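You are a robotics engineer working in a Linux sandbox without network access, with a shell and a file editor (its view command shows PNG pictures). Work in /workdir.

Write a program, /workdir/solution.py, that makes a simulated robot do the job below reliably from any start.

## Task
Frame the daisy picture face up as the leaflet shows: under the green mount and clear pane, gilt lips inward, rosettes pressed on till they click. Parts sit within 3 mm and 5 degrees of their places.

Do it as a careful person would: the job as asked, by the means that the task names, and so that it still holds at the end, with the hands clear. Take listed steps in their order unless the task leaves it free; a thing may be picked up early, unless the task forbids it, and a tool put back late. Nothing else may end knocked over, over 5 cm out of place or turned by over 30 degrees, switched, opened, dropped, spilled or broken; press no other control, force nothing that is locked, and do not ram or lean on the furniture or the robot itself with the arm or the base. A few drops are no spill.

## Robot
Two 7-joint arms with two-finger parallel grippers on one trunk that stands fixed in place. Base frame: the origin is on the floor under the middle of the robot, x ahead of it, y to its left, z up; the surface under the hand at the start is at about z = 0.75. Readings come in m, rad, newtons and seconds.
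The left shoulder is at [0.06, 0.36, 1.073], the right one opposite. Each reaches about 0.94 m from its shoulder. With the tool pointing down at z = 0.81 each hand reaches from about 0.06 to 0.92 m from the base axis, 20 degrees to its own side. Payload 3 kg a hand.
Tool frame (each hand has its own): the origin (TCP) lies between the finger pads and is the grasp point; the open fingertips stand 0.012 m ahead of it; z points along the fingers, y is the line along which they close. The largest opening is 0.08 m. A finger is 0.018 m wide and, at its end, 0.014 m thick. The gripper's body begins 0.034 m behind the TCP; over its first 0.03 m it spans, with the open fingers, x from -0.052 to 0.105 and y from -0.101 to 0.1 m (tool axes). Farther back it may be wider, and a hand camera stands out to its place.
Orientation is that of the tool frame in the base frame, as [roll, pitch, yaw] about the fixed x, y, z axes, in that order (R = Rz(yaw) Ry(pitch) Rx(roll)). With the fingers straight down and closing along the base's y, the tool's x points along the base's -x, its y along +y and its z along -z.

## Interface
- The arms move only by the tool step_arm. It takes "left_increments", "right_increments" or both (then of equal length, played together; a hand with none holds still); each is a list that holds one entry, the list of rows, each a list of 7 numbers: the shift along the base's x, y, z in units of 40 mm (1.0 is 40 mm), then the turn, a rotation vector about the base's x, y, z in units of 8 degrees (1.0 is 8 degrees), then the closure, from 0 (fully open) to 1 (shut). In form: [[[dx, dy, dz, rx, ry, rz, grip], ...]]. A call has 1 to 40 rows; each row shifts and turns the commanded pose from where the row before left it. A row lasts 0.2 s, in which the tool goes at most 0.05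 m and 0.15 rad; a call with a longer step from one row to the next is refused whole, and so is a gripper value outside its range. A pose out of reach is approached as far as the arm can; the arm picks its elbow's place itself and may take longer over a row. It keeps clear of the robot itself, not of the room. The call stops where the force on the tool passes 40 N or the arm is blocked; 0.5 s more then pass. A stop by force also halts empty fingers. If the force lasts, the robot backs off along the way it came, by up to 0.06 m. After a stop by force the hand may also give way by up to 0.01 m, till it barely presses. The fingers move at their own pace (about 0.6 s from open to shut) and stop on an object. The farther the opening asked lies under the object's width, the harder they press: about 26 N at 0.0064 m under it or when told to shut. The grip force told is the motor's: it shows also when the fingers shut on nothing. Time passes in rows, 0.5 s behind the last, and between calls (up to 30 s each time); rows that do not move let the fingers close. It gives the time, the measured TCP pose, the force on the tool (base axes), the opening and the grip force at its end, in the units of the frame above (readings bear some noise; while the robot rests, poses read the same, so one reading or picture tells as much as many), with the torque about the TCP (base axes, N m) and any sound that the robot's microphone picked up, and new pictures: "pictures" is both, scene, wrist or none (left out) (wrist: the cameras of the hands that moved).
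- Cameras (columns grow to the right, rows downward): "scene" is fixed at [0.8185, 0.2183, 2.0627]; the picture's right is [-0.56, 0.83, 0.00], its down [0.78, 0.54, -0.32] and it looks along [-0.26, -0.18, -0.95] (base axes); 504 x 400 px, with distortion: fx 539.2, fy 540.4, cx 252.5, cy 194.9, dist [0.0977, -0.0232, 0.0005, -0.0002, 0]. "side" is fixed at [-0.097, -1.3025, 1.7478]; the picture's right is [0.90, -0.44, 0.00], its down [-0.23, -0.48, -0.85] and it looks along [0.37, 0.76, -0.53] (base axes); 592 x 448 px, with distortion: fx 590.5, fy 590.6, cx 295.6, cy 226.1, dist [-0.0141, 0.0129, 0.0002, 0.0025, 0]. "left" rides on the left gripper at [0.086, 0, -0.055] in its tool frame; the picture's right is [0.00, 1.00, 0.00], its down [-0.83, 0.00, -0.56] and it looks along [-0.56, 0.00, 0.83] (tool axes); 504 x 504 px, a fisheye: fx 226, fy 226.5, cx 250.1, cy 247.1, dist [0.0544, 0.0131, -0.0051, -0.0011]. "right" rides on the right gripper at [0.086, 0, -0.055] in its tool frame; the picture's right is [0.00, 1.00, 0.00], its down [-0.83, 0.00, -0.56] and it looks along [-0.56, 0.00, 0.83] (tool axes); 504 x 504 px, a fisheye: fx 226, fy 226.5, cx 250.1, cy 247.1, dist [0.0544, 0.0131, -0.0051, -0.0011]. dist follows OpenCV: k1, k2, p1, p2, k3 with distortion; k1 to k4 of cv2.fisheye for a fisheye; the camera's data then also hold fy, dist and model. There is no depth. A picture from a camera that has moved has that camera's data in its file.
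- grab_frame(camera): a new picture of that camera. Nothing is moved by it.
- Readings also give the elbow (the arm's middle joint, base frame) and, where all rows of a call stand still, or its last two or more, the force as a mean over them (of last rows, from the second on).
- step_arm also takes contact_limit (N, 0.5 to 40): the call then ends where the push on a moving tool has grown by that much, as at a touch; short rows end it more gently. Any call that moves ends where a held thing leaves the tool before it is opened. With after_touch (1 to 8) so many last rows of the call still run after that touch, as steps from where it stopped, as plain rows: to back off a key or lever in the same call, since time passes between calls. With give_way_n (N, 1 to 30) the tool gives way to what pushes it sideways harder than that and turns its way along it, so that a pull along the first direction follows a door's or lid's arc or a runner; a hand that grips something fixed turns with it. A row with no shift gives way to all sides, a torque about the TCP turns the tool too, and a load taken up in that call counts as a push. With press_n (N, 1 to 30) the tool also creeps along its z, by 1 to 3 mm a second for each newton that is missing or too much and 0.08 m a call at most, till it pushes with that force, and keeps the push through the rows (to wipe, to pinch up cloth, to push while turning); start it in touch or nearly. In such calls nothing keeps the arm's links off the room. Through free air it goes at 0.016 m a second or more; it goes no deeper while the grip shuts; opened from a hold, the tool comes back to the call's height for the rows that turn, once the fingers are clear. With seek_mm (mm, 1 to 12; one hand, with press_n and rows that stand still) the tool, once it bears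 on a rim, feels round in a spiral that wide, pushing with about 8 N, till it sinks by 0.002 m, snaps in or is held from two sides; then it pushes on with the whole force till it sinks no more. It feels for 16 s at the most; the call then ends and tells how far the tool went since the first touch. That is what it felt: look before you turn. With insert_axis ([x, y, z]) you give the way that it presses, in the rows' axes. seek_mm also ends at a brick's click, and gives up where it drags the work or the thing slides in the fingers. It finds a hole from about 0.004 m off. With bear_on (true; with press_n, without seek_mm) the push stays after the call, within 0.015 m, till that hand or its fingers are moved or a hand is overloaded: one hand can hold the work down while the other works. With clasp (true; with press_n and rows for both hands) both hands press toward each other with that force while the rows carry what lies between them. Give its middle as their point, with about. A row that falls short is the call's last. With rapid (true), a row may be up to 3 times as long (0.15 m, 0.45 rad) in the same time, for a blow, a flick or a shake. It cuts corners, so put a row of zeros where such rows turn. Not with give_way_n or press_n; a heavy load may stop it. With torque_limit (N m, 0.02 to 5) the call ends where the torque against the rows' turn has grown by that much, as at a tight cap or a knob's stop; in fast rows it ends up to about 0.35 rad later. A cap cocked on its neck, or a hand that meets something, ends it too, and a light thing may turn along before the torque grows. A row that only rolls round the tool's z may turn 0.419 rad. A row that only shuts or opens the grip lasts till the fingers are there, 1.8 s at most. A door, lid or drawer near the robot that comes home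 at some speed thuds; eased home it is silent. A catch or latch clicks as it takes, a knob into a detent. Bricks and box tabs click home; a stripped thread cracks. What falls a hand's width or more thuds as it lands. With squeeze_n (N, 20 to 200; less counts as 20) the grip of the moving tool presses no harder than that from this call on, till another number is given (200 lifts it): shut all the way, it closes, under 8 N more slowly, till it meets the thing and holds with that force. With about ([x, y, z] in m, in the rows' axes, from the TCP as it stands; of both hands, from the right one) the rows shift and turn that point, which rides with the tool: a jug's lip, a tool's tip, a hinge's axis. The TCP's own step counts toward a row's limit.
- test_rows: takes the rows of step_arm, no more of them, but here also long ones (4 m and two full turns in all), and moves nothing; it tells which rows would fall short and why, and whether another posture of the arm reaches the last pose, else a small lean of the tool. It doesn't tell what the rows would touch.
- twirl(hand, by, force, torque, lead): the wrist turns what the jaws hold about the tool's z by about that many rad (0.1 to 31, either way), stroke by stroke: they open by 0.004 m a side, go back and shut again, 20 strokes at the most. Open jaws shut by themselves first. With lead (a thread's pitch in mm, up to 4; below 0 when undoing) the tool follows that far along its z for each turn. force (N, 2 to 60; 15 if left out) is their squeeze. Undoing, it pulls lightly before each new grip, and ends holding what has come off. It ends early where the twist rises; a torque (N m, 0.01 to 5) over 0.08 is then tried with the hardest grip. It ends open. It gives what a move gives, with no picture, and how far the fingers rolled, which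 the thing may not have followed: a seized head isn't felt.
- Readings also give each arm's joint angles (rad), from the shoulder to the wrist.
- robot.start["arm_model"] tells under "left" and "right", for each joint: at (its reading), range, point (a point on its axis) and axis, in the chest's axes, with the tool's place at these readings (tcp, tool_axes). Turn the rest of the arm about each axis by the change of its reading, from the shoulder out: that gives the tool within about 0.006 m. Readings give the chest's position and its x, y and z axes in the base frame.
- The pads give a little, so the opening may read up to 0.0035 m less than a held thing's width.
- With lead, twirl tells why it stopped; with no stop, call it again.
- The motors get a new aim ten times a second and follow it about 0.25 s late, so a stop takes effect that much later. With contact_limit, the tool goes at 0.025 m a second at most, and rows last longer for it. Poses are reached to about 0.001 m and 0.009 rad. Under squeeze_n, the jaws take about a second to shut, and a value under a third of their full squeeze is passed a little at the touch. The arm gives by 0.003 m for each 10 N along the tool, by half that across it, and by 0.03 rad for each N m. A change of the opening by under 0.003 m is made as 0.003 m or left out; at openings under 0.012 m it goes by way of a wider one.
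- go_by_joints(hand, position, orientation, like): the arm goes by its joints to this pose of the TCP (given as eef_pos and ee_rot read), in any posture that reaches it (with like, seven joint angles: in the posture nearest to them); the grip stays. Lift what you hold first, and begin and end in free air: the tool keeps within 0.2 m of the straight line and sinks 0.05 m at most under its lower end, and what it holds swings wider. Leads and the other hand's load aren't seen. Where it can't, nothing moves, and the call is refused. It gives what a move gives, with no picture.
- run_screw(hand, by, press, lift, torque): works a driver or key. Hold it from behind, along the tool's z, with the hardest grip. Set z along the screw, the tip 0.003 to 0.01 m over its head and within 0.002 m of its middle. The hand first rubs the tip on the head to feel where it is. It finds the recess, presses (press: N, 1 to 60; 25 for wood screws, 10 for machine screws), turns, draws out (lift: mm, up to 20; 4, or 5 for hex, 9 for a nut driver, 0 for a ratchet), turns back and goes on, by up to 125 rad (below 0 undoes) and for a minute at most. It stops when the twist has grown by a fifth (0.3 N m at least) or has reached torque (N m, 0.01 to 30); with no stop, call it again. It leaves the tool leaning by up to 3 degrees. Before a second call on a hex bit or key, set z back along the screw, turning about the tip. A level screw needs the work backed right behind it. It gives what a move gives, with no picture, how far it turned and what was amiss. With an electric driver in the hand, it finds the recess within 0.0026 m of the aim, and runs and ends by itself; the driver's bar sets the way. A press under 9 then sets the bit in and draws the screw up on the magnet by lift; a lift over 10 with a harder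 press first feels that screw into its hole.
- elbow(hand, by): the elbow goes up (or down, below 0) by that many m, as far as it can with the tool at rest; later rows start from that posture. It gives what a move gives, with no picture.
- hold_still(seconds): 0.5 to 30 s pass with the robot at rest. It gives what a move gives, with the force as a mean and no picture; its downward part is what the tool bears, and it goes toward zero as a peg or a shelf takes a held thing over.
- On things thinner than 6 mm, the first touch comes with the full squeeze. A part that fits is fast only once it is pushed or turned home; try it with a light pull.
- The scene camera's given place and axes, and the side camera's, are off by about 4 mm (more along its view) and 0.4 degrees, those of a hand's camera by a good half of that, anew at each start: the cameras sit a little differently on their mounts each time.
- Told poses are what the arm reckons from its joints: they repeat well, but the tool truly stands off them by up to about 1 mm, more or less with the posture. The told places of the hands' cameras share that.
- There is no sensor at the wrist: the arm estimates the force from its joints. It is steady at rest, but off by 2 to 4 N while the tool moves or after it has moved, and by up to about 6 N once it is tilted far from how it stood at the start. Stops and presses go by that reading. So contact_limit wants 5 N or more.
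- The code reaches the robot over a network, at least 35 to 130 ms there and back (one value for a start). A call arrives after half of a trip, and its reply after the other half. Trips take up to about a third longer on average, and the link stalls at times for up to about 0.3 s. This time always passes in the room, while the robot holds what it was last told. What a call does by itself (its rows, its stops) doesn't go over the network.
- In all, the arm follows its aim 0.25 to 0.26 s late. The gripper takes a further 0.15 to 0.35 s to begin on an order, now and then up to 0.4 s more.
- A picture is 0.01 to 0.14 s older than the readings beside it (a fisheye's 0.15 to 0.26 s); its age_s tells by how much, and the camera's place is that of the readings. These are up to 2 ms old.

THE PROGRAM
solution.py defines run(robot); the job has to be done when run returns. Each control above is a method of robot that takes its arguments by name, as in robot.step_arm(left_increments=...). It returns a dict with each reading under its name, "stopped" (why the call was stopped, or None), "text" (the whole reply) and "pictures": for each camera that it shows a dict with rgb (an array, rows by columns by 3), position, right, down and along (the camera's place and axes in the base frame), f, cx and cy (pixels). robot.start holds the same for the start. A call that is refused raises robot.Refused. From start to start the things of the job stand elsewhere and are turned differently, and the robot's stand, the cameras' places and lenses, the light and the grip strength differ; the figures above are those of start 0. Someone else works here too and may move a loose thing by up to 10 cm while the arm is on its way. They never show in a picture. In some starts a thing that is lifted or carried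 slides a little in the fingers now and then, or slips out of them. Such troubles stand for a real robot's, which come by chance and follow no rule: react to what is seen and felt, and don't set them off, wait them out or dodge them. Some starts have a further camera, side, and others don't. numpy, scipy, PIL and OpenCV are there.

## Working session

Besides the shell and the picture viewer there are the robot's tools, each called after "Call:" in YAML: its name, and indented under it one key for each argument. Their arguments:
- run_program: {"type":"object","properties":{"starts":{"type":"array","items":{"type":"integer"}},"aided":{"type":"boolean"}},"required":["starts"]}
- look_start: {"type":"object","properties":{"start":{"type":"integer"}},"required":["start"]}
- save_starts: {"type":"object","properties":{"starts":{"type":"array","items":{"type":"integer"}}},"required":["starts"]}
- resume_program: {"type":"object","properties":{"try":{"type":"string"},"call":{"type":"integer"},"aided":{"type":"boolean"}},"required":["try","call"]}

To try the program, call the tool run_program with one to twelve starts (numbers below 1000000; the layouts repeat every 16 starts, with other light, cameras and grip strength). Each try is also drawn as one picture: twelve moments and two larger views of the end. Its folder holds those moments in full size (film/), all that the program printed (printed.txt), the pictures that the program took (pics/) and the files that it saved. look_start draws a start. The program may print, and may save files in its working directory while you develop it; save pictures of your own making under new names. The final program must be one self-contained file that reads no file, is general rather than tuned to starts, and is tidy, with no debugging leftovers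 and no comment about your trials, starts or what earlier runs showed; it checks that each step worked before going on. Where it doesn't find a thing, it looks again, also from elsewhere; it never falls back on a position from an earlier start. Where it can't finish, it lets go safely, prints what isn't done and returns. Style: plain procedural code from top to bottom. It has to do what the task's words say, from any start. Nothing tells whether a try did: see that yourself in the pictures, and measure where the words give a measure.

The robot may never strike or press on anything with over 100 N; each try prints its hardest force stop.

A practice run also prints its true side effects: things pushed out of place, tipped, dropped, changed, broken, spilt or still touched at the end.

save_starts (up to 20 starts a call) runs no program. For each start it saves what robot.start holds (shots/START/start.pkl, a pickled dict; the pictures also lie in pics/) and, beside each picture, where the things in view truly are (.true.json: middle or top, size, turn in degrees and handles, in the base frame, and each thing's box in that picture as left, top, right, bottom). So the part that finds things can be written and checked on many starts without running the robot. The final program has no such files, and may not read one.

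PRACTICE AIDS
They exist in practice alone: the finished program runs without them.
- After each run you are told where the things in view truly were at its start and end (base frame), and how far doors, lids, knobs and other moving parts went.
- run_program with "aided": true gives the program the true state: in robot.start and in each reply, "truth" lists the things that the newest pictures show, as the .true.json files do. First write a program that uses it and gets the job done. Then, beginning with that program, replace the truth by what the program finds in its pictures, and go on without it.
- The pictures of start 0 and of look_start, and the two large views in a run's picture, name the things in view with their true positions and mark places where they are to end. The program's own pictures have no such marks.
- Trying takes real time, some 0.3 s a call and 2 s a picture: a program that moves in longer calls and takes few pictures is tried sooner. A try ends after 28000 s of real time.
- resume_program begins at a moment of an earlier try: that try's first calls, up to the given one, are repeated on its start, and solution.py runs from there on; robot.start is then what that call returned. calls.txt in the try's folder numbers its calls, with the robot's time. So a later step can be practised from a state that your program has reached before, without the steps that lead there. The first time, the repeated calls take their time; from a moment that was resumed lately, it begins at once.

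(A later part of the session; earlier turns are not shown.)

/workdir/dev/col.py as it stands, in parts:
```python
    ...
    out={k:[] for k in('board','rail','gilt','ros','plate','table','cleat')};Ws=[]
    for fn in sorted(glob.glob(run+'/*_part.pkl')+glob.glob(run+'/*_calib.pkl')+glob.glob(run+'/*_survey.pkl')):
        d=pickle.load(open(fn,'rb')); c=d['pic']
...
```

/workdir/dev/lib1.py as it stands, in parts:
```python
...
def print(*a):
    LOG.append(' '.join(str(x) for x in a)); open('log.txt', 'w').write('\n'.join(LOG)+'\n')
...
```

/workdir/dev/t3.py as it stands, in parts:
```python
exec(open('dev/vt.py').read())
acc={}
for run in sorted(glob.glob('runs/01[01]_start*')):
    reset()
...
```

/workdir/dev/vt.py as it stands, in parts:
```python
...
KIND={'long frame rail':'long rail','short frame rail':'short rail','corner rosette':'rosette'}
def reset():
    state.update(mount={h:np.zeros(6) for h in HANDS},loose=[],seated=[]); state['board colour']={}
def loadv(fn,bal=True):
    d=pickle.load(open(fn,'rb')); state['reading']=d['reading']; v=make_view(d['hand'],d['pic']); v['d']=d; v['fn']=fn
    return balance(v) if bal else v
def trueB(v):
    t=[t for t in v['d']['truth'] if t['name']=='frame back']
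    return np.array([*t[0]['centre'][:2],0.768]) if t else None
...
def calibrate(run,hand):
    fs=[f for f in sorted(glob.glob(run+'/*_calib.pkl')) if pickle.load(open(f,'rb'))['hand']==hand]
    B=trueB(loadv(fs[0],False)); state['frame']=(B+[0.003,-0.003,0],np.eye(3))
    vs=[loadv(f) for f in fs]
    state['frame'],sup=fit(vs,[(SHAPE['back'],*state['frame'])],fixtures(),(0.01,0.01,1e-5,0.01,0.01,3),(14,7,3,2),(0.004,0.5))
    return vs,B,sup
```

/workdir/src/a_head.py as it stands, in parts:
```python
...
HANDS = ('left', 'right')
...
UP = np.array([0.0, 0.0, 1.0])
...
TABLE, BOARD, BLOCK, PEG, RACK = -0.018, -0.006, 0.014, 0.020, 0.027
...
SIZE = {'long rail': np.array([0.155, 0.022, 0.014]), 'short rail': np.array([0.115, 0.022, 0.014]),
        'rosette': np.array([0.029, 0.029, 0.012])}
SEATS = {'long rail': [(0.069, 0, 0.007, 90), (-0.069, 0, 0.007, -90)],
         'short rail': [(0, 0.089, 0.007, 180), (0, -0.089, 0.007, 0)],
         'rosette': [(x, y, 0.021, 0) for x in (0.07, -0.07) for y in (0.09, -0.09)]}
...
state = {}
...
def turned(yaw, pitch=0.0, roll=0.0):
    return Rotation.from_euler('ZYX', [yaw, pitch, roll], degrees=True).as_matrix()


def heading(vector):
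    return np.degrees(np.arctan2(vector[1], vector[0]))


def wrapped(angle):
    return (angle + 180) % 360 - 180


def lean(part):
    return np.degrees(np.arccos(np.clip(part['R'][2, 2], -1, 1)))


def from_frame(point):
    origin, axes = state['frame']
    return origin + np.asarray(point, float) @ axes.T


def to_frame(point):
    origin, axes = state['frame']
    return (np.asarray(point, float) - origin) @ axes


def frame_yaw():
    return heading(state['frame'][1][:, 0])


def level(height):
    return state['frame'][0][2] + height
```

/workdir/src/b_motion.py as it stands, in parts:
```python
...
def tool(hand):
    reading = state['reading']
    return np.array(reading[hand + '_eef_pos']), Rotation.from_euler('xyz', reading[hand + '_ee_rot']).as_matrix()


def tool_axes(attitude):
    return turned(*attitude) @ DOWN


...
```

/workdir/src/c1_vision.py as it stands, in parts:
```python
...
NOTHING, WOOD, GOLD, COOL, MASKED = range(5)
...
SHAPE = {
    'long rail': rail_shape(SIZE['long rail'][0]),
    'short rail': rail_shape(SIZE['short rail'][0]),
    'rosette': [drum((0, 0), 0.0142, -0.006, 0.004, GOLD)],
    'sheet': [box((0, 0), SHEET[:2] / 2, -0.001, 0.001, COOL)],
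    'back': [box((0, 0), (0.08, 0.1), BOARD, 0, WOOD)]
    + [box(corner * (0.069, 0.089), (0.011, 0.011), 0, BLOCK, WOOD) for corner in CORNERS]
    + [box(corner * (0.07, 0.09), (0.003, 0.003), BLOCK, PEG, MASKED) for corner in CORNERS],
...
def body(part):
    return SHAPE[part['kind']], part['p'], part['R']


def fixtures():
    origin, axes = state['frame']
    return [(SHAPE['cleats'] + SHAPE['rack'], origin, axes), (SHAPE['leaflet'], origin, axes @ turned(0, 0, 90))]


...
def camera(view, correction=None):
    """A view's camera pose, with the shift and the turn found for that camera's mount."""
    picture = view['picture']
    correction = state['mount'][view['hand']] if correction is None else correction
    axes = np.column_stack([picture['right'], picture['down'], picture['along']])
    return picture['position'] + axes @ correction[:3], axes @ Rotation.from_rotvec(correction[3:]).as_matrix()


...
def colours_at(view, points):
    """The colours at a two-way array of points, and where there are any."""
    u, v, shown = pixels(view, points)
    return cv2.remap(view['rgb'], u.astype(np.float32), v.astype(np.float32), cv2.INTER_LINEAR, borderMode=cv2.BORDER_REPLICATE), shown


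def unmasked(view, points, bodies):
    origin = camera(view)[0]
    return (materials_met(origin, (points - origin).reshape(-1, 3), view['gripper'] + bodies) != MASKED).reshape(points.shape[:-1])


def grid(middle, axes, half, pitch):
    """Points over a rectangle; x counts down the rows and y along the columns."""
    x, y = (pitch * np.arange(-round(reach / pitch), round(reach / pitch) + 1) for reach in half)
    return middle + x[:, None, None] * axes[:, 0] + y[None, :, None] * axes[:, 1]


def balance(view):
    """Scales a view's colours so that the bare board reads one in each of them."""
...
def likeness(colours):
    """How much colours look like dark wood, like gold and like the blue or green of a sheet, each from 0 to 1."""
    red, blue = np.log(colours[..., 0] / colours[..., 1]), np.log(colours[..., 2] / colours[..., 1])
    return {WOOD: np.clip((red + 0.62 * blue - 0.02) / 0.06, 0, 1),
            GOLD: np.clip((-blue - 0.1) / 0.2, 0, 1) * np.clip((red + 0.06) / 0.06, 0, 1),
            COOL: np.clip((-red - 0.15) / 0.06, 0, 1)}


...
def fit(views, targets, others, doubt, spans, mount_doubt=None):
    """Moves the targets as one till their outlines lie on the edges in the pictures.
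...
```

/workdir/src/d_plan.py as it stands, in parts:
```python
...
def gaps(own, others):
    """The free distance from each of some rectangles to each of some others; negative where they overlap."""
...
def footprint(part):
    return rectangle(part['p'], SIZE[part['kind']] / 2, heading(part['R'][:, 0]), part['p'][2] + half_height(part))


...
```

```bash
cd /workdir/src && sed -i 's/box(corner \* (0.069, 0.089), (0.011, 0.011), 0, BLOCK, WOOD)/box(corner * (0.069, 0.089), (0.0106, 0.0106), 0, BLOCK, WOOD)/' c1_vision.py && cat > c2_find.py <<'E'
# ---------------------------------------------------------------- picking things out of pictures

FIRM = 1e-5


def mean_over(image, rows, columns):
    return cv2.blur(image.astype(np.float32), (columns, rows), borderType=cv2.BORDER_CONSTANT)


def spot_back(view):
    """The pose of the patch, as large as the back, that is darkest and reddest against its surroundings."""
    best = (-np.inf, None)
    for yaw in range(-15, 16, 5):
        points = grid(np.array([0.6, 0, 0.75 - TABLE]), turned(yaw), (0.4, 0.5), 0.004)
        colours, shown = colours_at(view, points)
        shown &= unmasked(view, points, [])
        logs = np.log(colours)
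        rating = np.where(mean_over(shown, 47, 57) > 0.99, np.inf, -np.inf)
        for tone in ((logs[..., 0] - logs[..., 1]) / 0.14, -logs.mean(axis=-1) / 0.4):
            rating = np.minimum(rating, mean_over(tone, 41, 51) - mean_over(tone * shown, 55, 65) / (mean_over(shown, 55, 65) + 1e-6))
        if rating.max() > best[0]:
            best = (rating.max(), (points[np.unravel_index(rating.argmax(), rating.shape)], turned(yaw)))
    return best[1]


def plan_view(view, height):
    """What a picture shows of wood and of gold around the camera, laid flat at a height in 2 mm squares."""
    origin, axes = camera(view)
    middle = np.array([*(origin + 0.15 * axes[:, 2])[:2], level(height)])
    points = grid(middle, np.eye(3), (0.28, 0.28), 0.002)
    colours, shown = colours_at(view, points)
    shown &= unmasked(view, points, fixtures()[1:])
    shown &= np.linalg.norm(points[..., :2] - origin[:2], axis=-1) < 1.7 * (origin[2] - middle[2])
    looks = likeness(colours)
    return middle, (looks[WOOD] * shown).astype(np.float32), (looks[GOLD] * shown).astype(np.float32)


def peaks_of(rating, least):
    if rating.max() <= least:
        return []
    rows, columns = np.nonzero((rating > least) & (rating >= cv2.dilate(rating, np.ones((9, 9)))))
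    return [(float(rating[row, column]), 0.002 * (np.array([row, column, 0]) - [len(rating) // 2] * np.array([1, 1, 0])))
            for row, column in zip(rows, columns)]


def spot_rails(view, height):
    """Guesses at rails: bars of dark wood with a gilt line down one side."""
    middle, wood, gold = plan_view(view, height)
    found = []
    for yaw in range(0, 180, 3):
        turn = cv2.getRotationMatrix2D((len(wood) // 2, len(wood) // 2), -yaw, 1)
        bar = mean_over(cv2.warpAffine(wood, turn, wood.shape), 3, 7)
        line = mean_over(cv2.dilate(cv2.warpAffine(gold, turn, gold.shape), np.ones((1, 3))), 9, 1)
        for side in (1, -1):
            local = np.minimum(np.roll(bar, side, axis=1), np.roll(np.minimum(2 * line, 1), -5 * side, axis=1))
            for kind in ('long rail', 'short rail'):
                half = int(SIZE[kind][0] / 0.004)
                weakest = cv2.erode(local, np.ones((2 * half - 7, 1)))
                beyond = np.maximum(np.roll(local, half + 7, axis=0), np.roll(local, -half - 7, axis=0))
                rating = 0.6 * mean_over(local, 2 * half + 1, 1) + 0.4 * weakest - 0.4 * beyond
                found += [{'kind': kind, 'rating': value, 'p': middle + turned(yaw) @ offset - 0.007 * UP,
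                           'R': turned(yaw + 90 - 90 * side)} for value, offset in peaks_of(rating, 0.55)]
    return found


def spot_rosettes(view):
    """Guesses at rosettes: patches of gold as large as one."""
    middle, _, gold = plan_view(view, 0.0)
    disc = cv2.getStructuringElement(cv2.MORPH_ELLIPSE, (13, 13)).astype(np.float32)
    rating = cv2.filter2D(cv2.GaussianBlur(gold, (0, 0), 1.5), -1, disc / disc.sum())
    return [{'kind': 'rosette', 'rating': value, 'p': middle + offset, 'R': np.eye(3)} for value, offset in peaks_of(rating, 0.55)]


def surroundings(part):
    """All that may hide a part or run into its outline."""
    near = [other for other in state['loose'] + state['seated'] if other is not part and np.linalg.norm(other['p'] - part['p']) < 0.18]
    return fixtures() + [(SHAPE['back'], *state['frame'])] + [body(other) for other in near]


def fit_part(part, views, spans):
    """Corrects a part's pose from pictures and tells how much of its outline they bear out."""
    shape, others = SHAPE[part['kind']], surroundings(part)
    rosette = part['kind'] == 'rosette'
    doubt = (0.01, 0.01, 0.01, 15, 15, FIRM) if rosette else (0.01, 0.01, 0.01, 1.5, 1.5, 5)
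    (position, axes), share = fit(views, [body(part)], others, doubt, spans)
    for yaw in (180, 90, -90, 0) if rosette and share < 0.8 else ():
        pose, tilted_share = fit(views, [(shape, position, turned(frame_yaw() + yaw, 40))], others, doubt, spans)
        if tilted_share > share + 0.05:
            (position, axes), share = pose, tilted_share
    part.update(p=position, R=axes)
    for ground in (BOARD, TABLE):
        resting = level(ground) + SIZE[part['kind']][2] / 2
        if lean(part) < (12 if rosette else 5) and abs(position[2] - resting) < 0.0035:
            flat = (shape, np.array([*position[:2], resting]), turned(heading(axes[:, 0])))
            (part['p'], part['R']), share = fit(views, [flat], others, (0.01, 0.01, FIRM, FIRM, FIRM, doubt[5]), spans[-2:])
    return share


def pick_out_parts(views):
    """Renews the list of loose parts from pictures."""
    guesses = []
    for view in views:
        guesses += spot_rosettes(view) + spot_rails(view, BOARD + 0.012)
    state['loose'] = []
    for guess in sorted(guesses, key=lambda guess: -guess['rating']):
        known = [footprint(part) for part in state['loose'] + state['seated'] if (part['kind'] == 'rosette') == (guess['kind'] == 'rosette')]
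        if not known or gaps([footprint(guess)], known).min() > -0.004:
            state['loose'].append(guess)
    for part in state['loose']:
        part['share'] = fit_part(part, views, (10, 5, 2.5, 2))


E
cat > /workdir/dev/t4.py <<'E'
exec(open('dev/vt.py').read())
def report(T):
    for p in state['loose']:
        t=min(T,key=lambda t:np.linalg.norm(np.array(t['centre'])-p['p']))
        e=(p['p']-t['centre'])*1000; dy=wrapped(heading(p['R'][:,0])-t['yaw']-180) if 'rail' in p['kind'] else 0
        bad=KIND[t['name']]!=p['kind'] or np.abs(e).max()>2.5 or abs(dy)>2 or abs(lean(p)-t['tilt'])>8
        if bad or p['share']<0.6 or '-v' in sys.argv: print('   ','BAD' if bad else 'ok ',p['kind'],np.round(to_frame(p['p']),3),'rating %.2f share %.2f'%(p.get('rating',0),p['share']),np.round(e,1),'dyaw %.1f lean %.0f/%d'%(dy,lean(p),t['tilt']))
    for t in T:
        if not any(np.linalg.norm(np.array(t['centre'])-p['p'])<0.01 for p in state['loose']+state['seated']): print('    MISSED',t['name'],np.round(to_frame(t['centre']),3))
if __name__=='__main__':
  for run in sorted(glob.glob('runs/01[01]_start*')):
    reset()
    for f in sorted(glob.glob(run+'/*_find.pkl')):
        v=loadv(f,False); state['frame']=spot_back(v); e0=state['frame'][0]-trueB(v); balance(v)
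        pose,sh=fit([v],[(SHAPE['back'],*state['frame'])],fixtures(),(0.01,0.01,0.005,FIRM,FIRM,4),(8,4,2))
        print('  find',np.round(e0*1000),np.round((pose[0]-trueB(v))*1000),'%.2f'%sh,end='')
    for hand in HANDS: calibrate(run,hand)
    vs=[loadv(f) for f in sorted(glob.glob(run+'/*_survey.pkl'))[:5]]
    T=list({tuple(t['centre']):t for v in vs for t in v['d']['truth'] if t['name'] in KIND}.values())
    t0=time.time(); pick_out_parts(vs); print('\n',run,len(state['loose']),'%.1f s'%(time.time()-t0)); report(T)
E
cd /workdir; python dev/t4.py -v
```

```text
  find [-1.  2.  0.] [-1.  3.  0.] 1.00  find [-1. -2.  0.] [-1. -1. -1.] 1.00
 runs/010_start0 13 6.3 s
    ok  short rail [-0.111 -0.235  0.001] rating 1.00 share 0.92 [ 0.6 -1.4 -0. ] dyaw 0.2 lean 0/0
    ok  long rail [ 0.055 -0.235  0.001] rating 1.00 share 0.83 [ 1.2 -1.1 -0. ] dyaw 0.2 lean 0/0
    ok  short rail [-0.062 -0.191  0.001] rating 1.00 share 0.91 [ 0.6 -0.9  0. ] dyaw 0.1 lean 0/0
    ok  long rail [-0.108 -0.329  0.001] rating 0.99 share 0.94 [ 0.9 -1.7  0. ] dyaw -0.2 lean 0/0
    ok  rosette [ 0.009 -0.206 -0.   ] rating 0.97 share 0.91 [ 0.6 -1.  -0. ] dyaw 0.0 lean 0/0
    ok  rosette [-0.159 -0.152 -0.   ] rating 0.96 share 0.97 [ 0.5 -1.2 -0. ] dyaw 0.0 lean 0/0
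    ok  rosette [-0.178 -0.035 -0.005] rating 0.86 share 0.98 [ 0.6 -1.3 -1.2] dyaw 0.0 lean 42/40
    BAD short rail [0.032 0.249 0.001] rating 0.86 share 0.00 [210.7 123.4   6. ] dyaw 13.8 lean 0/38
    ok  rosette [-0.179  0.125 -0.005] rating 0.85 share 0.96 [ 0.4 -1.2  0.2] dyaw 0.0 lean 37/38
    BAD short rail [ 0.014 -0.095 -0.004] rating 0.74 share 0.19 [  6.2 110.2  -3.8] dyaw 1.5 lean 0/0
    BAD rosette [-0.15  -0.325  0.005] rating 0.61 share 0.50 [-41.8   1.9   4.3] dyaw 0.0 lean 28/0
    BAD rosette [-0.119 -0.33   0.01 ] rating 0.59 share 0.46 [-10.7  -2.8   8.6] dyaw 0.0 lean 42/0
    BAD rosette [-0.062 -0.334  0.003] rating 0.58 share 0.39 [46.1 -7.1  2.2] dyaw 0.0 lean 22/0
  find [-1.  0.  0.] [-1. -1. -0.] 0.99  find [3. 0. 0.] [ 0. -1. -5.] 0.99
 runs/010_start12 10 4.0 s
    ok  long rail [ 0.    -0.235 -0.   ] rating 1.00 share 0.94 [ 1.  -0.4 -1.2] dyaw 0.1 lean 6/0
    ok  short rail [-0.068 -0.275  0.001] rating 1.00 share 0.87 [ 1.4 -0.4  0. ] dyaw 0.2 lean 0/0
    ok  long rail [ 0.121 -0.291  0.001] rating 0.99 share 0.87 [ 1.7 -0.8 -0. ] dyaw -0.7 lean 0/0
    ok  short rail [-0.182 -0.234 -0.011] rating 0.99 share 0.68 [-0.5 -0.1  0. ] dyaw 0.3 lean 0/0
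    ok  rosette [-0.046 -0.14   0.   ] rating 0.98 share 0.95 [ 1.1 -0.2 -0. ] dyaw 0.0 lean 0/0
    ok  rosette [-0.134  0.184 -0.   ] rating 0.95 share 0.93 [ 1.   0.6 -0. ] dyaw 0.0 lean 0/0
    ok  rosette [-0.166 -0.041 -0.   ] rating 0.94 share 1.00 [ 1.2  0.5 -0. ] dyaw 0.0 lean 0/0
    ok  rosette [-0.176  0.042 -0.004] rating 0.83 share 1.00 [ 1.2 -0.3 -1.1] dyaw 0.0 lean 47/46
    BAD short rail [0.026 0.252 0.001] rating 0.69 share 0.00 [161.4  68.2   1. ] dyaw -14.0 lean 0/0
    BAD short rail [-0.023 -0.093  0.001] rating 0.57 share 0.19 [24.  47.1  1. ] dyaw -48.5 lean 0/0
  find [-1.  4.  0.] [-2. -1. -0.] 0.99  find [3. 4. 0.] [ 1. -1. -0.] 0.99
 runs/011_start1 12 5.1 s
    ok  short rail [-0.055 -0.236  0.001] rating 1.00 share 0.90 [-0.3  0.3  0. ] dyaw 0.1 lean 0/0
    ok  long rail [ 0.124 -0.248  0.001] rating 1.00 share 0.99 [ 0.   0.8 -0. ] dyaw -0.0 lean 0/0
    ok  short rail [-0.144 -0.214  0.001] rating 1.00 share 0.84 [-0.2  0.4  0. ] dyaw 0.4 lean 0/0
    ok  long rail [ 0.02  -0.139  0.001] rating 1.00 share 0.85 [-0.3  0.6  0. ] dyaw -0.1 lean 0/0
    ok  rosette [-0.15  -0.096 -0.   ] rating 0.97 share 0.94 [-0.3  0.3 -0. ] dyaw 0.0 lean 0/0
    ok  rosette [-0.158 -0.027 -0.   ] rating 0.96 share 1.00 [-0.3  0.8 -0. ] dyaw 0.0 lean 0/0
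    ok  rosette [-0.16   0.146 -0.   ] rating 0.95 share 0.99 [-0.4  1.  -0. ] dyaw 0.0 lean 0/0
    BAD short rail [-0.025 -0.084  0.001] rating 0.95 share 0.13 [-45.4  55.8   0. ] dyaw -16.9 lean 0/0
    ok  rosette [-0.176  0.049 -0.004] rating 0.86 share 1.00 [-0.5  0.9 -1.1] dyaw 0.0 lean 44/45
    BAD short rail [0.029 0.247 0.001] rating 0.75 share 0.03 [188.3 102.1   1. ] dyaw 160.9 lean 0/0
    BAD rosette [-0.169 -0.179 -0.002] rating 0.63 share 0.81 [-25.5  35.4  -3.1] dyaw 0.0 lean 46/0
    BAD rosette [ 0.022 -0.136  0.005] rating 0.57 share 0.26 [1.5 3.7 4.4] dyaw 0.0 lean 1/0
  find [5. 4. 0.] [4. 4. 1.] 1.00  find [ 1. -4.  0.] [ 1. -1.  0.] 1.00
 runs/011_start11 10 3.5 s
    ok  short rail [-0.055 -0.236  0.001] rating 1.00 share 0.89 [-0.6 -0.2  0. ] dyaw 0.1 lean 0/0
    ok  long rail [-0.    -0.236  0.001] rating 1.00 share 0.76 [-0.7 -0.2 -0. ] dyaw 0.1 lean 0/0
    ok  short rail [-0.127 -0.249  0.001] rating 1.00 share 0.90 [-0.7 -0.1  0. ] dyaw -0.3 lean 0/0
    ok  long rail [ 0.115 -0.163  0.001] rating 0.99 share 0.85 [ 0.1  0.3 -0. ] dyaw -0.1 lean 0/0
    ok  rosette [0.053 0.164 0.   ] rating 0.99 share 0.94 [-0.9 -0.5  0. ] dyaw 0.0 lean 0/0
    ok  rosette [-0.128  0.068 -0.   ] rating 0.97 share 0.91 [-0.8 -0.2 -0. ] dyaw 0.0 lean 0/0
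    ok  rosette [-0.149 -0.145 -0.   ] rating 0.96 share 0.96 [-0.6 -0.2 -0. ] dyaw 0.0 lean 0/0
    ok  rosette [-0.169 -0.002 -0.   ] rating 0.92 share 0.97 [-0.7  0.1 -0. ] dyaw 0.0 lean 0/0
    BAD short rail [0.031 0.245 0.001] rating 0.76 share 0.03 [-22.7  81.    1. ] dyaw -131.3 lean 0/0
    BAD short rail [ 0.023 -0.094 -0.005] rating 0.68 share 0.20 [-91.5  69.6  -5.6] dyaw -82.5 lean 0/0
  find [1. 0. 0.] [-1. -0. -3.] 1.00  find [ 1. -4.  0.] [-1. -3.  3.] 0.99
 runs/011_start4 10 3.3 s
    ok  short rail [-0.111 -0.235  0.001] rating 1.00 share 0.92 [ 0.4 -0.7 -0. ] dyaw 0.2 lean 0/0
    ok  long rail [ 0.07  -0.262  0.001] rating 1.00 share 0.98 [ 1.1 -0.3 -0. ] dyaw -0.3 lean 0/0
    ok  short rail [-0.062 -0.218  0.001] rating 0.99 share 0.92 [ 0.3 -0.6  0. ] dyaw -0.1 lean 0/0
    ok  long rail [-0.01  -0.262  0.001] rating 0.99 share 0.84 [ 0.9 -0.5  0. ] dyaw 0.0 lean 0/0
    ok  rosette [-0.142  0.02  -0.   ] rating 0.96 share 0.92 [-0.1 -0.7 -0. ] dyaw 0.0 lean 0/0
    ok  rosette [-0.158 -0.241  0.   ] rating 0.95 share 0.99 [ 0.8 -0.7 -0. ] dyaw 0.0 lean 0/0
    BAD rosette [-0.115  0.358 -0.007] rating 0.86 share 1.00 [-1.5 -4.4  4.9] dyaw 0.0 lean 17/0
    BAD short rail [-0.023 -0.091  0.001] rating 0.84 share 0.14 [ 39.  127.1  -0. ] dyaw 69.0 lean 0/0
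    ok  rosette [-0.177 -0.044 -0.005] rating 0.81 share 1.00 [ 1.  -1.  -1.1] dyaw 0.0 lean 47/48
    BAD short rail [0.03  0.25  0.001] rating 0.76 share 0.00 [ 144.1 -111.6   13. ] dyaw -39.0 lean 0/0
```

```bash
cd /workdir; python - <<'E'
s=open('src/c2_find.py').read()
a=s.index('def fit_part'); 
s=s[:a]+'''def fit_part(part, views, spans):
    """Corrects a part's pose from pictures and tells how much of its outline they bear out."""
    shape, others, rosette = SHAPE[part['kind']], surroundings(part), part['kind'] == 'rosette'
    spin = FIRM if rosette else 5
    flat = (shape, part['p'], turned(heading(part['R'][:, 0])))
    (position, axes), share = fit(views, [flat], others, (0.01, 0.01, 0.01, FIRM, FIRM, spin), spans)
    for ground in (BOARD, TABLE):
        resting = level(ground) + SIZE[part['kind']][2] / 2
        if abs(position[2] - resting) < 0.003:
            flat = (shape, np.array([*position[:2], resting]), axes)
            (position, axes), share = fit(views, [flat], others, (0.01, 0.01, FIRM, FIRM, FIRM, spin), spans[-2:])
    part.update(p=position, R=axes)
    if share < 0.85:
        needed = share + 0.1
        tilts = [turned(frame_yaw() + yaw, 40) for yaw in (180, 90, -90, 0)] if rosette else [axes]
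        for tilt in tilts:
            pose, tilted_share = fit(views, [(shape, position, tilt)], others, (0.01, 0.01, 0.01, 15, 15, spin), spans)
            if tilted_share > needed:
                part.update(p=pose[0], R=pose[1])
                share = needed = tilted_share
    return share


def pick_out_parts(views):
    """Renews the list of loose parts from pictures."""
    guesses = []
    for view in views:
        guesses += spot_rosettes(view) + spot_rails(view, BOARD + 0.012)
    state['loose'] = []
    for guess in sorted(guesses, key=lambda guess: -guess['rating']):
        known = [footprint(part) for part in state['loose'] + state['seated']
                 if (part['kind'] == 'rosette') == (guess['kind'] == 'rosette') or guess['rating'] < 0.75]
        if not known or gaps([footprint(guess)], known).min() > -0.004:
            state['loose'].append(guess)
    for part in state['loose']:
        part['share'] = fit_part(part, views, (10, 5, 2.5, 2))
    state['loose'] = [part for part in state['loose'] if part['share'] > 0.5]


def fit_frame(view, held=()):
    """Corrects the frame's pose from a picture and tells how much of its outline showed."""
    targets = [(SHAPE['back'], *state['frame'])] + [body(part) for part in state['seated']]
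    others = fixtures() + list(held) + [body(part) for part in state['loose'] if not part.get('held')]
    return fit([view], targets, others, (0.002, 0.002, 0.0003, FIRM, FIRM, 1), (6, 3, 2))


'''
s=s.replace("for value, offset in peaks_of(rating, 0.55)]\n\n\ndef surroundings","for value, offset in peaks_of(rating, 0.65)]\n\n\ndef surroundings")
open('src/c2_find.py','w').write(s)
E
cat > dev/t5.py <<'E'
__name__='x'; exec(open('dev/t4.py').read())
for run in sorted(glob.glob('runs/01[01]_start*'))[:3]:
    reset(); F={}
    for hand in HANDS: calibrate(run,hand); F[hand]=state['frame']
    fs=sorted(glob.glob(run+'/*.pkl')); print(run)
    for i,f in enumerate(fs):
        if f.endswith('part.pkl') and not fs[i+1].endswith('part.pkl'):
            vs=[loadv(g) for g in fs[i-1:i+1]]; state['frame']=F[vs[0]['hand']]
            T=[t for t in vs[1]['d']['truth'] if t['name'] in KIND]
            parts=[dict(kind=KIND[t['name']],p=np.array(t['centre']),R=turned(t['yaw']+180)) for t in T]
            state['loose']=parts; q=vs[0]['d']['part']; k=int(np.argmin([np.linalg.norm(p['p']-q['p']) for p in parts])); p=parts[k]; t=T[k]
            p['p']=p['p']+[0.003,-0.003,0.002]; sh=fit_part(p,vs,(10,5,2.5,2))
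            print('  ',vs[0]['hand'][0],p['kind'][:5],'share %.2f'%sh,np.round((p['p']-t['centre'])*1000,1),'lean %.0f/%d bias %.2f'%(lean(p),t['tilt'],state['debug'][2]),end=' | ')
        if f.endswith('held.pkl'):
            v=loadv(f); hand=v['hand']; state['frame']=F[hand]; plan=v['d']['held']; part=plan['part']; g=plan['grasp']
            T=[t for t in v['d']['truth'] if t['name'] in KIND]
            parts=[dict(kind=KIND[t['name']],p=np.array(t['centre']),R=turned(t['yaw']+180)) for t in T]
            state['seated']=[p for p in parts if np.abs(to_frame(p['p'])[:2]).max()<0.095 and p['p'][2]<0.792]
            for p in state['seated']:
                s=min(SEATS[p['kind']],key=lambda s:np.linalg.norm(from_frame(s[:3])-p['p'])); p.update(p=from_frame(s[:3]),R=turned(frame_yaw()+s[3]))
            state['loose']=[]
            P,A=tool(hand); G=tool_axes((g['yaw'],0,0)); hp=P+A@G.T@(part['p']-g['position']); hR=A@G.T@part['R']
            sz=SIZE[part['kind']]/2+0.002
            (o,R),sh=fit_frame(v,[([box((0,0),sz[:2],-sz[2]-0.003,sz[2],MASKED)],hp,hR)]); n=len(state['debug'][1])
            print('frame d',np.round((o-F[hand][0])*1000,1),'true',np.round((o-trueB(v))*1000,1)[:2],'yaw %.2f sh %.2f n %d'%(heading(R[:,0]),sh,n),end=' | ')
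            (o,R),sh=fit([v],[(SHAPE[part['kind']],hp,hR)],fixtures()+[(SHAPE['back'],*state['frame'])]+[body(p) for p in state['seated']],(0.003,0.003,0.003,FIRM,FIRM,1),(8,4,2))
            print('hand',np.round(A.T@(o-hp)*1000,1),'yaw %.2f sh %.2f'%(wrapped(heading(R[:,0])-heading(hR[:,0])),sh)); state['seated']=[]
E
python dev/t4.py; python dev/t5.py
```

```text
  find [-1.  2.  0.] [-1.  3.  0.] 1.00  find [-1. -2.  0.] [-1. -1. -1.] 1.00
 runs/010_start0 9 5.5 s
    BAD short rail [ 0.011 -0.078 -0.003] rating 0.74 share 0.70 [  2.8 126.8  -2.7] dyaw -4.0 lean 3/0
  find [-1.  0.  0.] [-1. -1. -0.] 0.99  find [3. 0. 0.] [ 0. -1. -5.] 0.99
 runs/010_start12 8 5.2 s
    BAD long rail [ 0.    -0.235 -0.   ] rating 1.00 share 0.94 [ 0.8 -0.4 -1.3] dyaw 0.0 lean 9/0
  find [-1.  4.  0.] [-2. -1. -0.] 0.99  find [3. 4. 0.] [ 1. -1. -0.] 0.99
 runs/011_start1 8 4.4 s
  find [5. 4. 0.] [4. 4. 1.] 1.00  find [ 1. -4.  0.] [ 1. -1.  0.] 1.00
 runs/011_start11 8 4.7 s
  find [1. 0. 0.] [-1. -0. -3.] 1.00  find [ 1. -4.  0.] [-1. -3.  3.] 0.99
 runs/011_start4 9 4.3 s
    BAD short rail [-0.019 -0.079 -0.002] rating 0.84 share 0.76 [ 42.7 138.8  -2.8] dyaw 77.1 lean 5/0
runs/010_start0
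   r long  share 0.96 [ 0.1 -0.   0. ] lean 0/0 bias 0.07 | frame d [ 0.8 -1.7  0.1] true [ 0.5 -1.6] yaw 0.11 sh 0.97 n 57 | hand [ 1.1 -0.6  0.2] yaw 0.08 sh 0.95
   r long  share 0.94 [ 0.4 -0.4  0. ] lean 0/0 bias -0.08 | frame d [ 0.2 -1.   0.4] true [-0.2 -0.9] yaw -0.45 sh 0.98 n 198 | hand [ 0.5 -0.5 -0.2] yaw -0.14 sh 1.00
   r short share 0.87 [0.2 0.2 0. ] lean 0/0 bias 0.07 | frame d [-0.3 -0.8  0.4] true [-0.6 -1.7] yaw 0.18 sh 0.94 n 159 | hand [-0.9 -0.8  0.3] yaw 0.03 sh 0.77
   l short share 0.97 [-0.2 -0.6  0. ] lean 0/0 bias -0.02 | frame d [-0.1 -0.4  0.5] true [-1.2 -0.6] yaw 0.20 sh 0.90 n 244 | hand [-0.  -0.4  0.2] yaw 0.12 sh 0.50
   r roset share 1.00 [ 0.6 -1.3 -0. ] lean 0/0 bias -0.30 | frame d [-0.1 -0.4  0.4] true [-0.5 -1.3] yaw -0.05 sh 0.91 n 382 | hand [-0.2  0.3  1.4] yaw 0.01 sh 1.00
   r roset share 0.99 [ 0.2 -0.3  0. ] lean 0/0 bias -0.41 | frame d [0.8 0.8 0. ] true [ 0.4 -1.1] yaw 0.16 sh 0.88 n 242 | hand [-1.4  0.1  1.2] yaw -0.02 sh 0.73
   l roset share 1.00 [ 0.8 -1.   0. ] lean 0/0 bias -0.52 | frame d [1.6 1.1 1.1] true [ 0.4 -0.1] yaw 0.05 sh 0.99 n 213 | hand [-0.8 -0.9  0.7] yaw 0.02 sh 1.00
   l roset share 1.00 [-1.2 -1.1 -0. ] lean 0/0 bias -0.48 | frame d [ 1.5 -0.9 -0.1] true [ 0.4 -1.1] yaw 0.06 sh 0.90 n 278 | hand [-0.9 -1.   1.4] yaw -0.00 sh 0.73
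runs/010_start12
   r long  share 1.00 [1.3 0.1 0. ] lean 0/0 bias 0.08 | frame d [-0.1 -1.3  0.1] true [ 1.  -0.3] yaw -0.13 sh 1.00 n 59 | hand [ 0.3 -0.8  1. ] yaw 0.02 sh 1.00
   r long  share 0.93 [ 1.7 -0.3  0.4] lean 10/0 bias -0.20 | frame d [-0.7 -1.2 -0.1] true [ 0.4 -1.2] yaw -0.26 sh 0.99 n 189 | hand [-1.1 -0.6  1.5] yaw -0.33 sh 0.98
   r short share 0.94 [ 2.1 -0.   2.1] lean 12/0 bias -0.48 | frame d [ 0.1  0.  -0. ] true [1.2 0.1] yaw -0.52 sh 0.94 n 166 | hand [-1.8  0.1  1.2] yaw -0.13 sh 0.87
   r short share 0.92 [1.  0.6 0. ] lean 0/0 bias -0.15 | frame d [0.8 1.1 0.6] true [0.9 0.2] yaw 0.01 sh 0.82 n 234 | hand [ 0.6 -0.3  0.1] yaw 0.15 sh 0.67
   l roset share 0.76 [ 1.1  0.2 -0. ] lean 0/0 bias -0.63 | frame d [ 0.8  1.  -0.6] true [1.5 0.2] yaw 0.23 sh 0.97 n 238 | hand [0.2 0.8 1.5] yaw 0.01 sh 0.97
   r roset share 0.98 [ 1.3  0.8 -0. ] lean 0/0 bias -0.43 | frame d [ 0.6  1.3 -0.1] true [1.7 0.4] yaw 0.13 sh 1.00 n 210 | hand [-1.7 -0.3  0.8] yaw 0.02 sh 1.00
   l roset share 0.98 [0.8 0.2 0. ] lean 0/0 bias -0.24 | frame d [-0.6  1.   0.6] true [1.  0.2] yaw 0.46 sh 0.75 n 429 | hand [-1.8 -0.3  1.2] yaw 0.01 sh 0.87
   l roset share 0.99 [0.3 0.1 0. ] lean 0/0 bias -0.28 | frame d [-1.1  0.8 -0.1] true [0.5 1. ] yaw -0.10 sh 0.91 n 256 | hand [-1.2  0.1  1.2] yaw -0.01 sh 0.73
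runs/011_start1
   r long  share 0.94 [-0.3  0.6  0. ] lean 0/0 bias -0.28 | frame d [ 0.7 -1.1 -0.1] true [-0.8  1. ] yaw 0.24 sh 0.91 n 78 | hand [-1.1  0.7  0.3] yaw 0.19 sh 1.00
   r long  share 0.98 [-0.3  0.  -0.1] lean 9/0 bias -0.24 | frame d [-0.3  1.  -0. ] true [-1.8  2. ] yaw -0.08 sh 0.99 n 134 | hand [-4.   0.9  0.8] yaw -0.39 sh 0.96
   r long  share 0.95 [-1.3  0.6 -1.5] lean 4/5 bias 0.08 | frame d [-0.5  0.6 -0.1] true [-0.9  0.7] yaw -0.45 sh 1.00 n 188 | hand [ 0.2  0.9 -0.3] yaw -0.51 sh 0.84
   l short share 0.88 [0.2 1.4 3.3] lean 0/0 bias -0.73 | frame d [-0.8 -0.9  0.3] true [-0.1  0.2] yaw 0.07 sh 0.86 n 152 | hand [-0.1 -0.2 -1.6] yaw -0.22 sh 0.70
   r short share 0.80 [-0.7  1.   0. ] lean 0/0 bias -0.15 | frame d [ 0.3 -0.3 -0. ] true [-0.2  0.7] yaw 0.40 sh 0.88 n 232 | hand [-0.2  0.7  0.6] yaw 0.37 sh 0.67
   r roset share 1.00 [-0.9  1.8  0. ] lean 0/0 bias -0.45 | frame d [ 0.6 -0.5 -0. ] true [0.1 0.5] yaw 0.91 sh 0.97 n 223 | hand [-0.4  0.6  1.4] yaw 0.02 sh 1.00
   l roset share 1.00 [-0.3  0.8 -0. ] lean 0/0 bias -0.40 | frame d [ 0.1  0.8 -0.1] true [-0.2  1.9] yaw 0.51 sh 1.00 n 221 | hand [-1.5  0.9  1. ] yaw -0.01 sh 1.00
   l roset share 0.93 [-1.3  0.  -0. ] lean 31/0 bias -0.16 | frame d [-0.2  0.6  0.4] true [-0.5  0.7] yaw 0.43 sh 0.75 n 431 | hand [-0.6  0.7  1. ] yaw 0.01 sh 0.70
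   l roset share 0.96 [-0.3  0.6  0. ] lean 0/0 bias -0.34 | frame d [-0.5  0.9 -0.1] true [-0.8  2. ] yaw 0.14 sh 0.91 n 264 | hand [-1.4  1.   1. ] yaw -0.00 sh 0.73
```

```bash
cd /workdir; cat > dev/t6.py <<'E'
__name__='x'; exec(open('dev/t4.py').read())
acc={}
for run in sorted(glob.glob('runs/01[01]_start*')):
    reset(); F={}
    for hand in HANDS: calibrate(run,hand); F[hand]=state['frame']
    fs=sorted(glob.glob(run+'/*.pkl'))
    for i,f in enumerate(fs[:-1]):
        if f.endswith('part.pkl') and not fs[i+1].endswith('part.pkl'):
            vs=[loadv(g) for g in fs[i-1:i+1]]; state['frame']=F[vs[0]['hand']]
            T=[t for t in vs[1]['d']['truth'] if t['name'] in KIND]
            parts=[dict(kind=KIND[t['name']],p=np.array(t['centre']),R=turned(t['yaw']+180)) for t in T]
            state['loose']=parts; q=vs[0]['d']['part']; k=int(np.argmin([np.linalg.norm(p['p']-q['p']) for p in parts])); p=parts[k]; t=T[k]
            if t['tilt']>1 or abs(p['p'][2]-0.7685)>0.001: continue
            (o,R),sh=fit(vs,[body(p)],surroundings(p),(0.01,0.01,FIRM,FIRM,FIRM,FIRM if p['kind']=='rosette' else 3),(6,3,3))
            tr,e,b=state['debug']
            W=np.vstack([pp[ff] for v,pp,ff,pl in tr]); P=(W-o)@R
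            V=np.vstack([(pp[ff]-camera(v)[0])@R for v,pp,ff,pl in tr]); N=np.vstack([pl[ff]@camera(v)[1].T@R for v,pp,ff,pl in tr])
            off=-(e-b)*PIXEL*np.linalg.norm(V,axis=1)*1000
            for a,oo,v,n in zip(P,off,V,N):
                if p['kind']=='rosette':
                    r=a[:2]/np.linalg.norm(a[:2]); key=('ros',int(round(a[2]*1000)) if abs(a[2]+0.001)>0.0045 else 'side',int(round(np.degrees(np.arctan2(n[2],n[:2]@r))/20)*20))
                elif abs(a[0])>SIZE[p['kind']][0]/2-0.0005: key=('end',int(round(a[2]*1000/7)*7),0)
                else: key=('rail',(int(round(a[1]*1000)),int(round(a[2]*1000))),int(round(np.degrees(np.arctan2(n[2],n[1]))/20)*20))
                acc.setdefault(key,[]).append(oo)
for k in sorted(acc,key=str):
    if len(acc[k])>25: print(k,len(acc[k]),np.round(np.percentile(acc[k],[20,50,80]),2))
E
python dev/t6.py
```

```text
('end', -7, 0) 210 [-0.29 -0.02  0.25]
('end', 0, 0) 198 [-0.37 -0.14  0.12]
('end', 7, 0) 405 [-0.41 -0.12  0.22]
('rail', (-11, -7), -160) 416 [-1.57 -1.18 -0.7 ]
('rail', (-11, -7), -180) 39 [-0.5  -0.36 -0.14]
('rail', (-11, 7), 160) 359 [-0.58 -0.3  -0.06]
('rail', (-11, 7), 180) 811 [-0.2   0.01  0.22]
('rail', (11, 0), -20) 377 [-0.9  -0.48 -0.27]
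('rail', (11, 6), 0) 832 [-0.21 -0.05  0.17]
('rail', (11, 6), 20) 431 [-0.02  0.19  0.37]
('rail', (8, 6), 160) 377 [0.39 0.61 1.14]
('ros', 'side', 0) 290 [-0.19  0.    0.22]
('ros', -6, -20) 482 [-0.59 -0.41 -0.17]
('ros', -6, -40) 70 [-0.72 -0.51 -0.39]
('ros', -6, 0) 138 [-0.4  -0.18 -0.02]
('ros', 4, 0) 130 [-0.22 -0.07  0.16]
('ros', 4, 20) 313 [-0.64 -0.33 -0.08]
('ros', 4, 40) 411 [-0.78 -0.44 -0.16]
```

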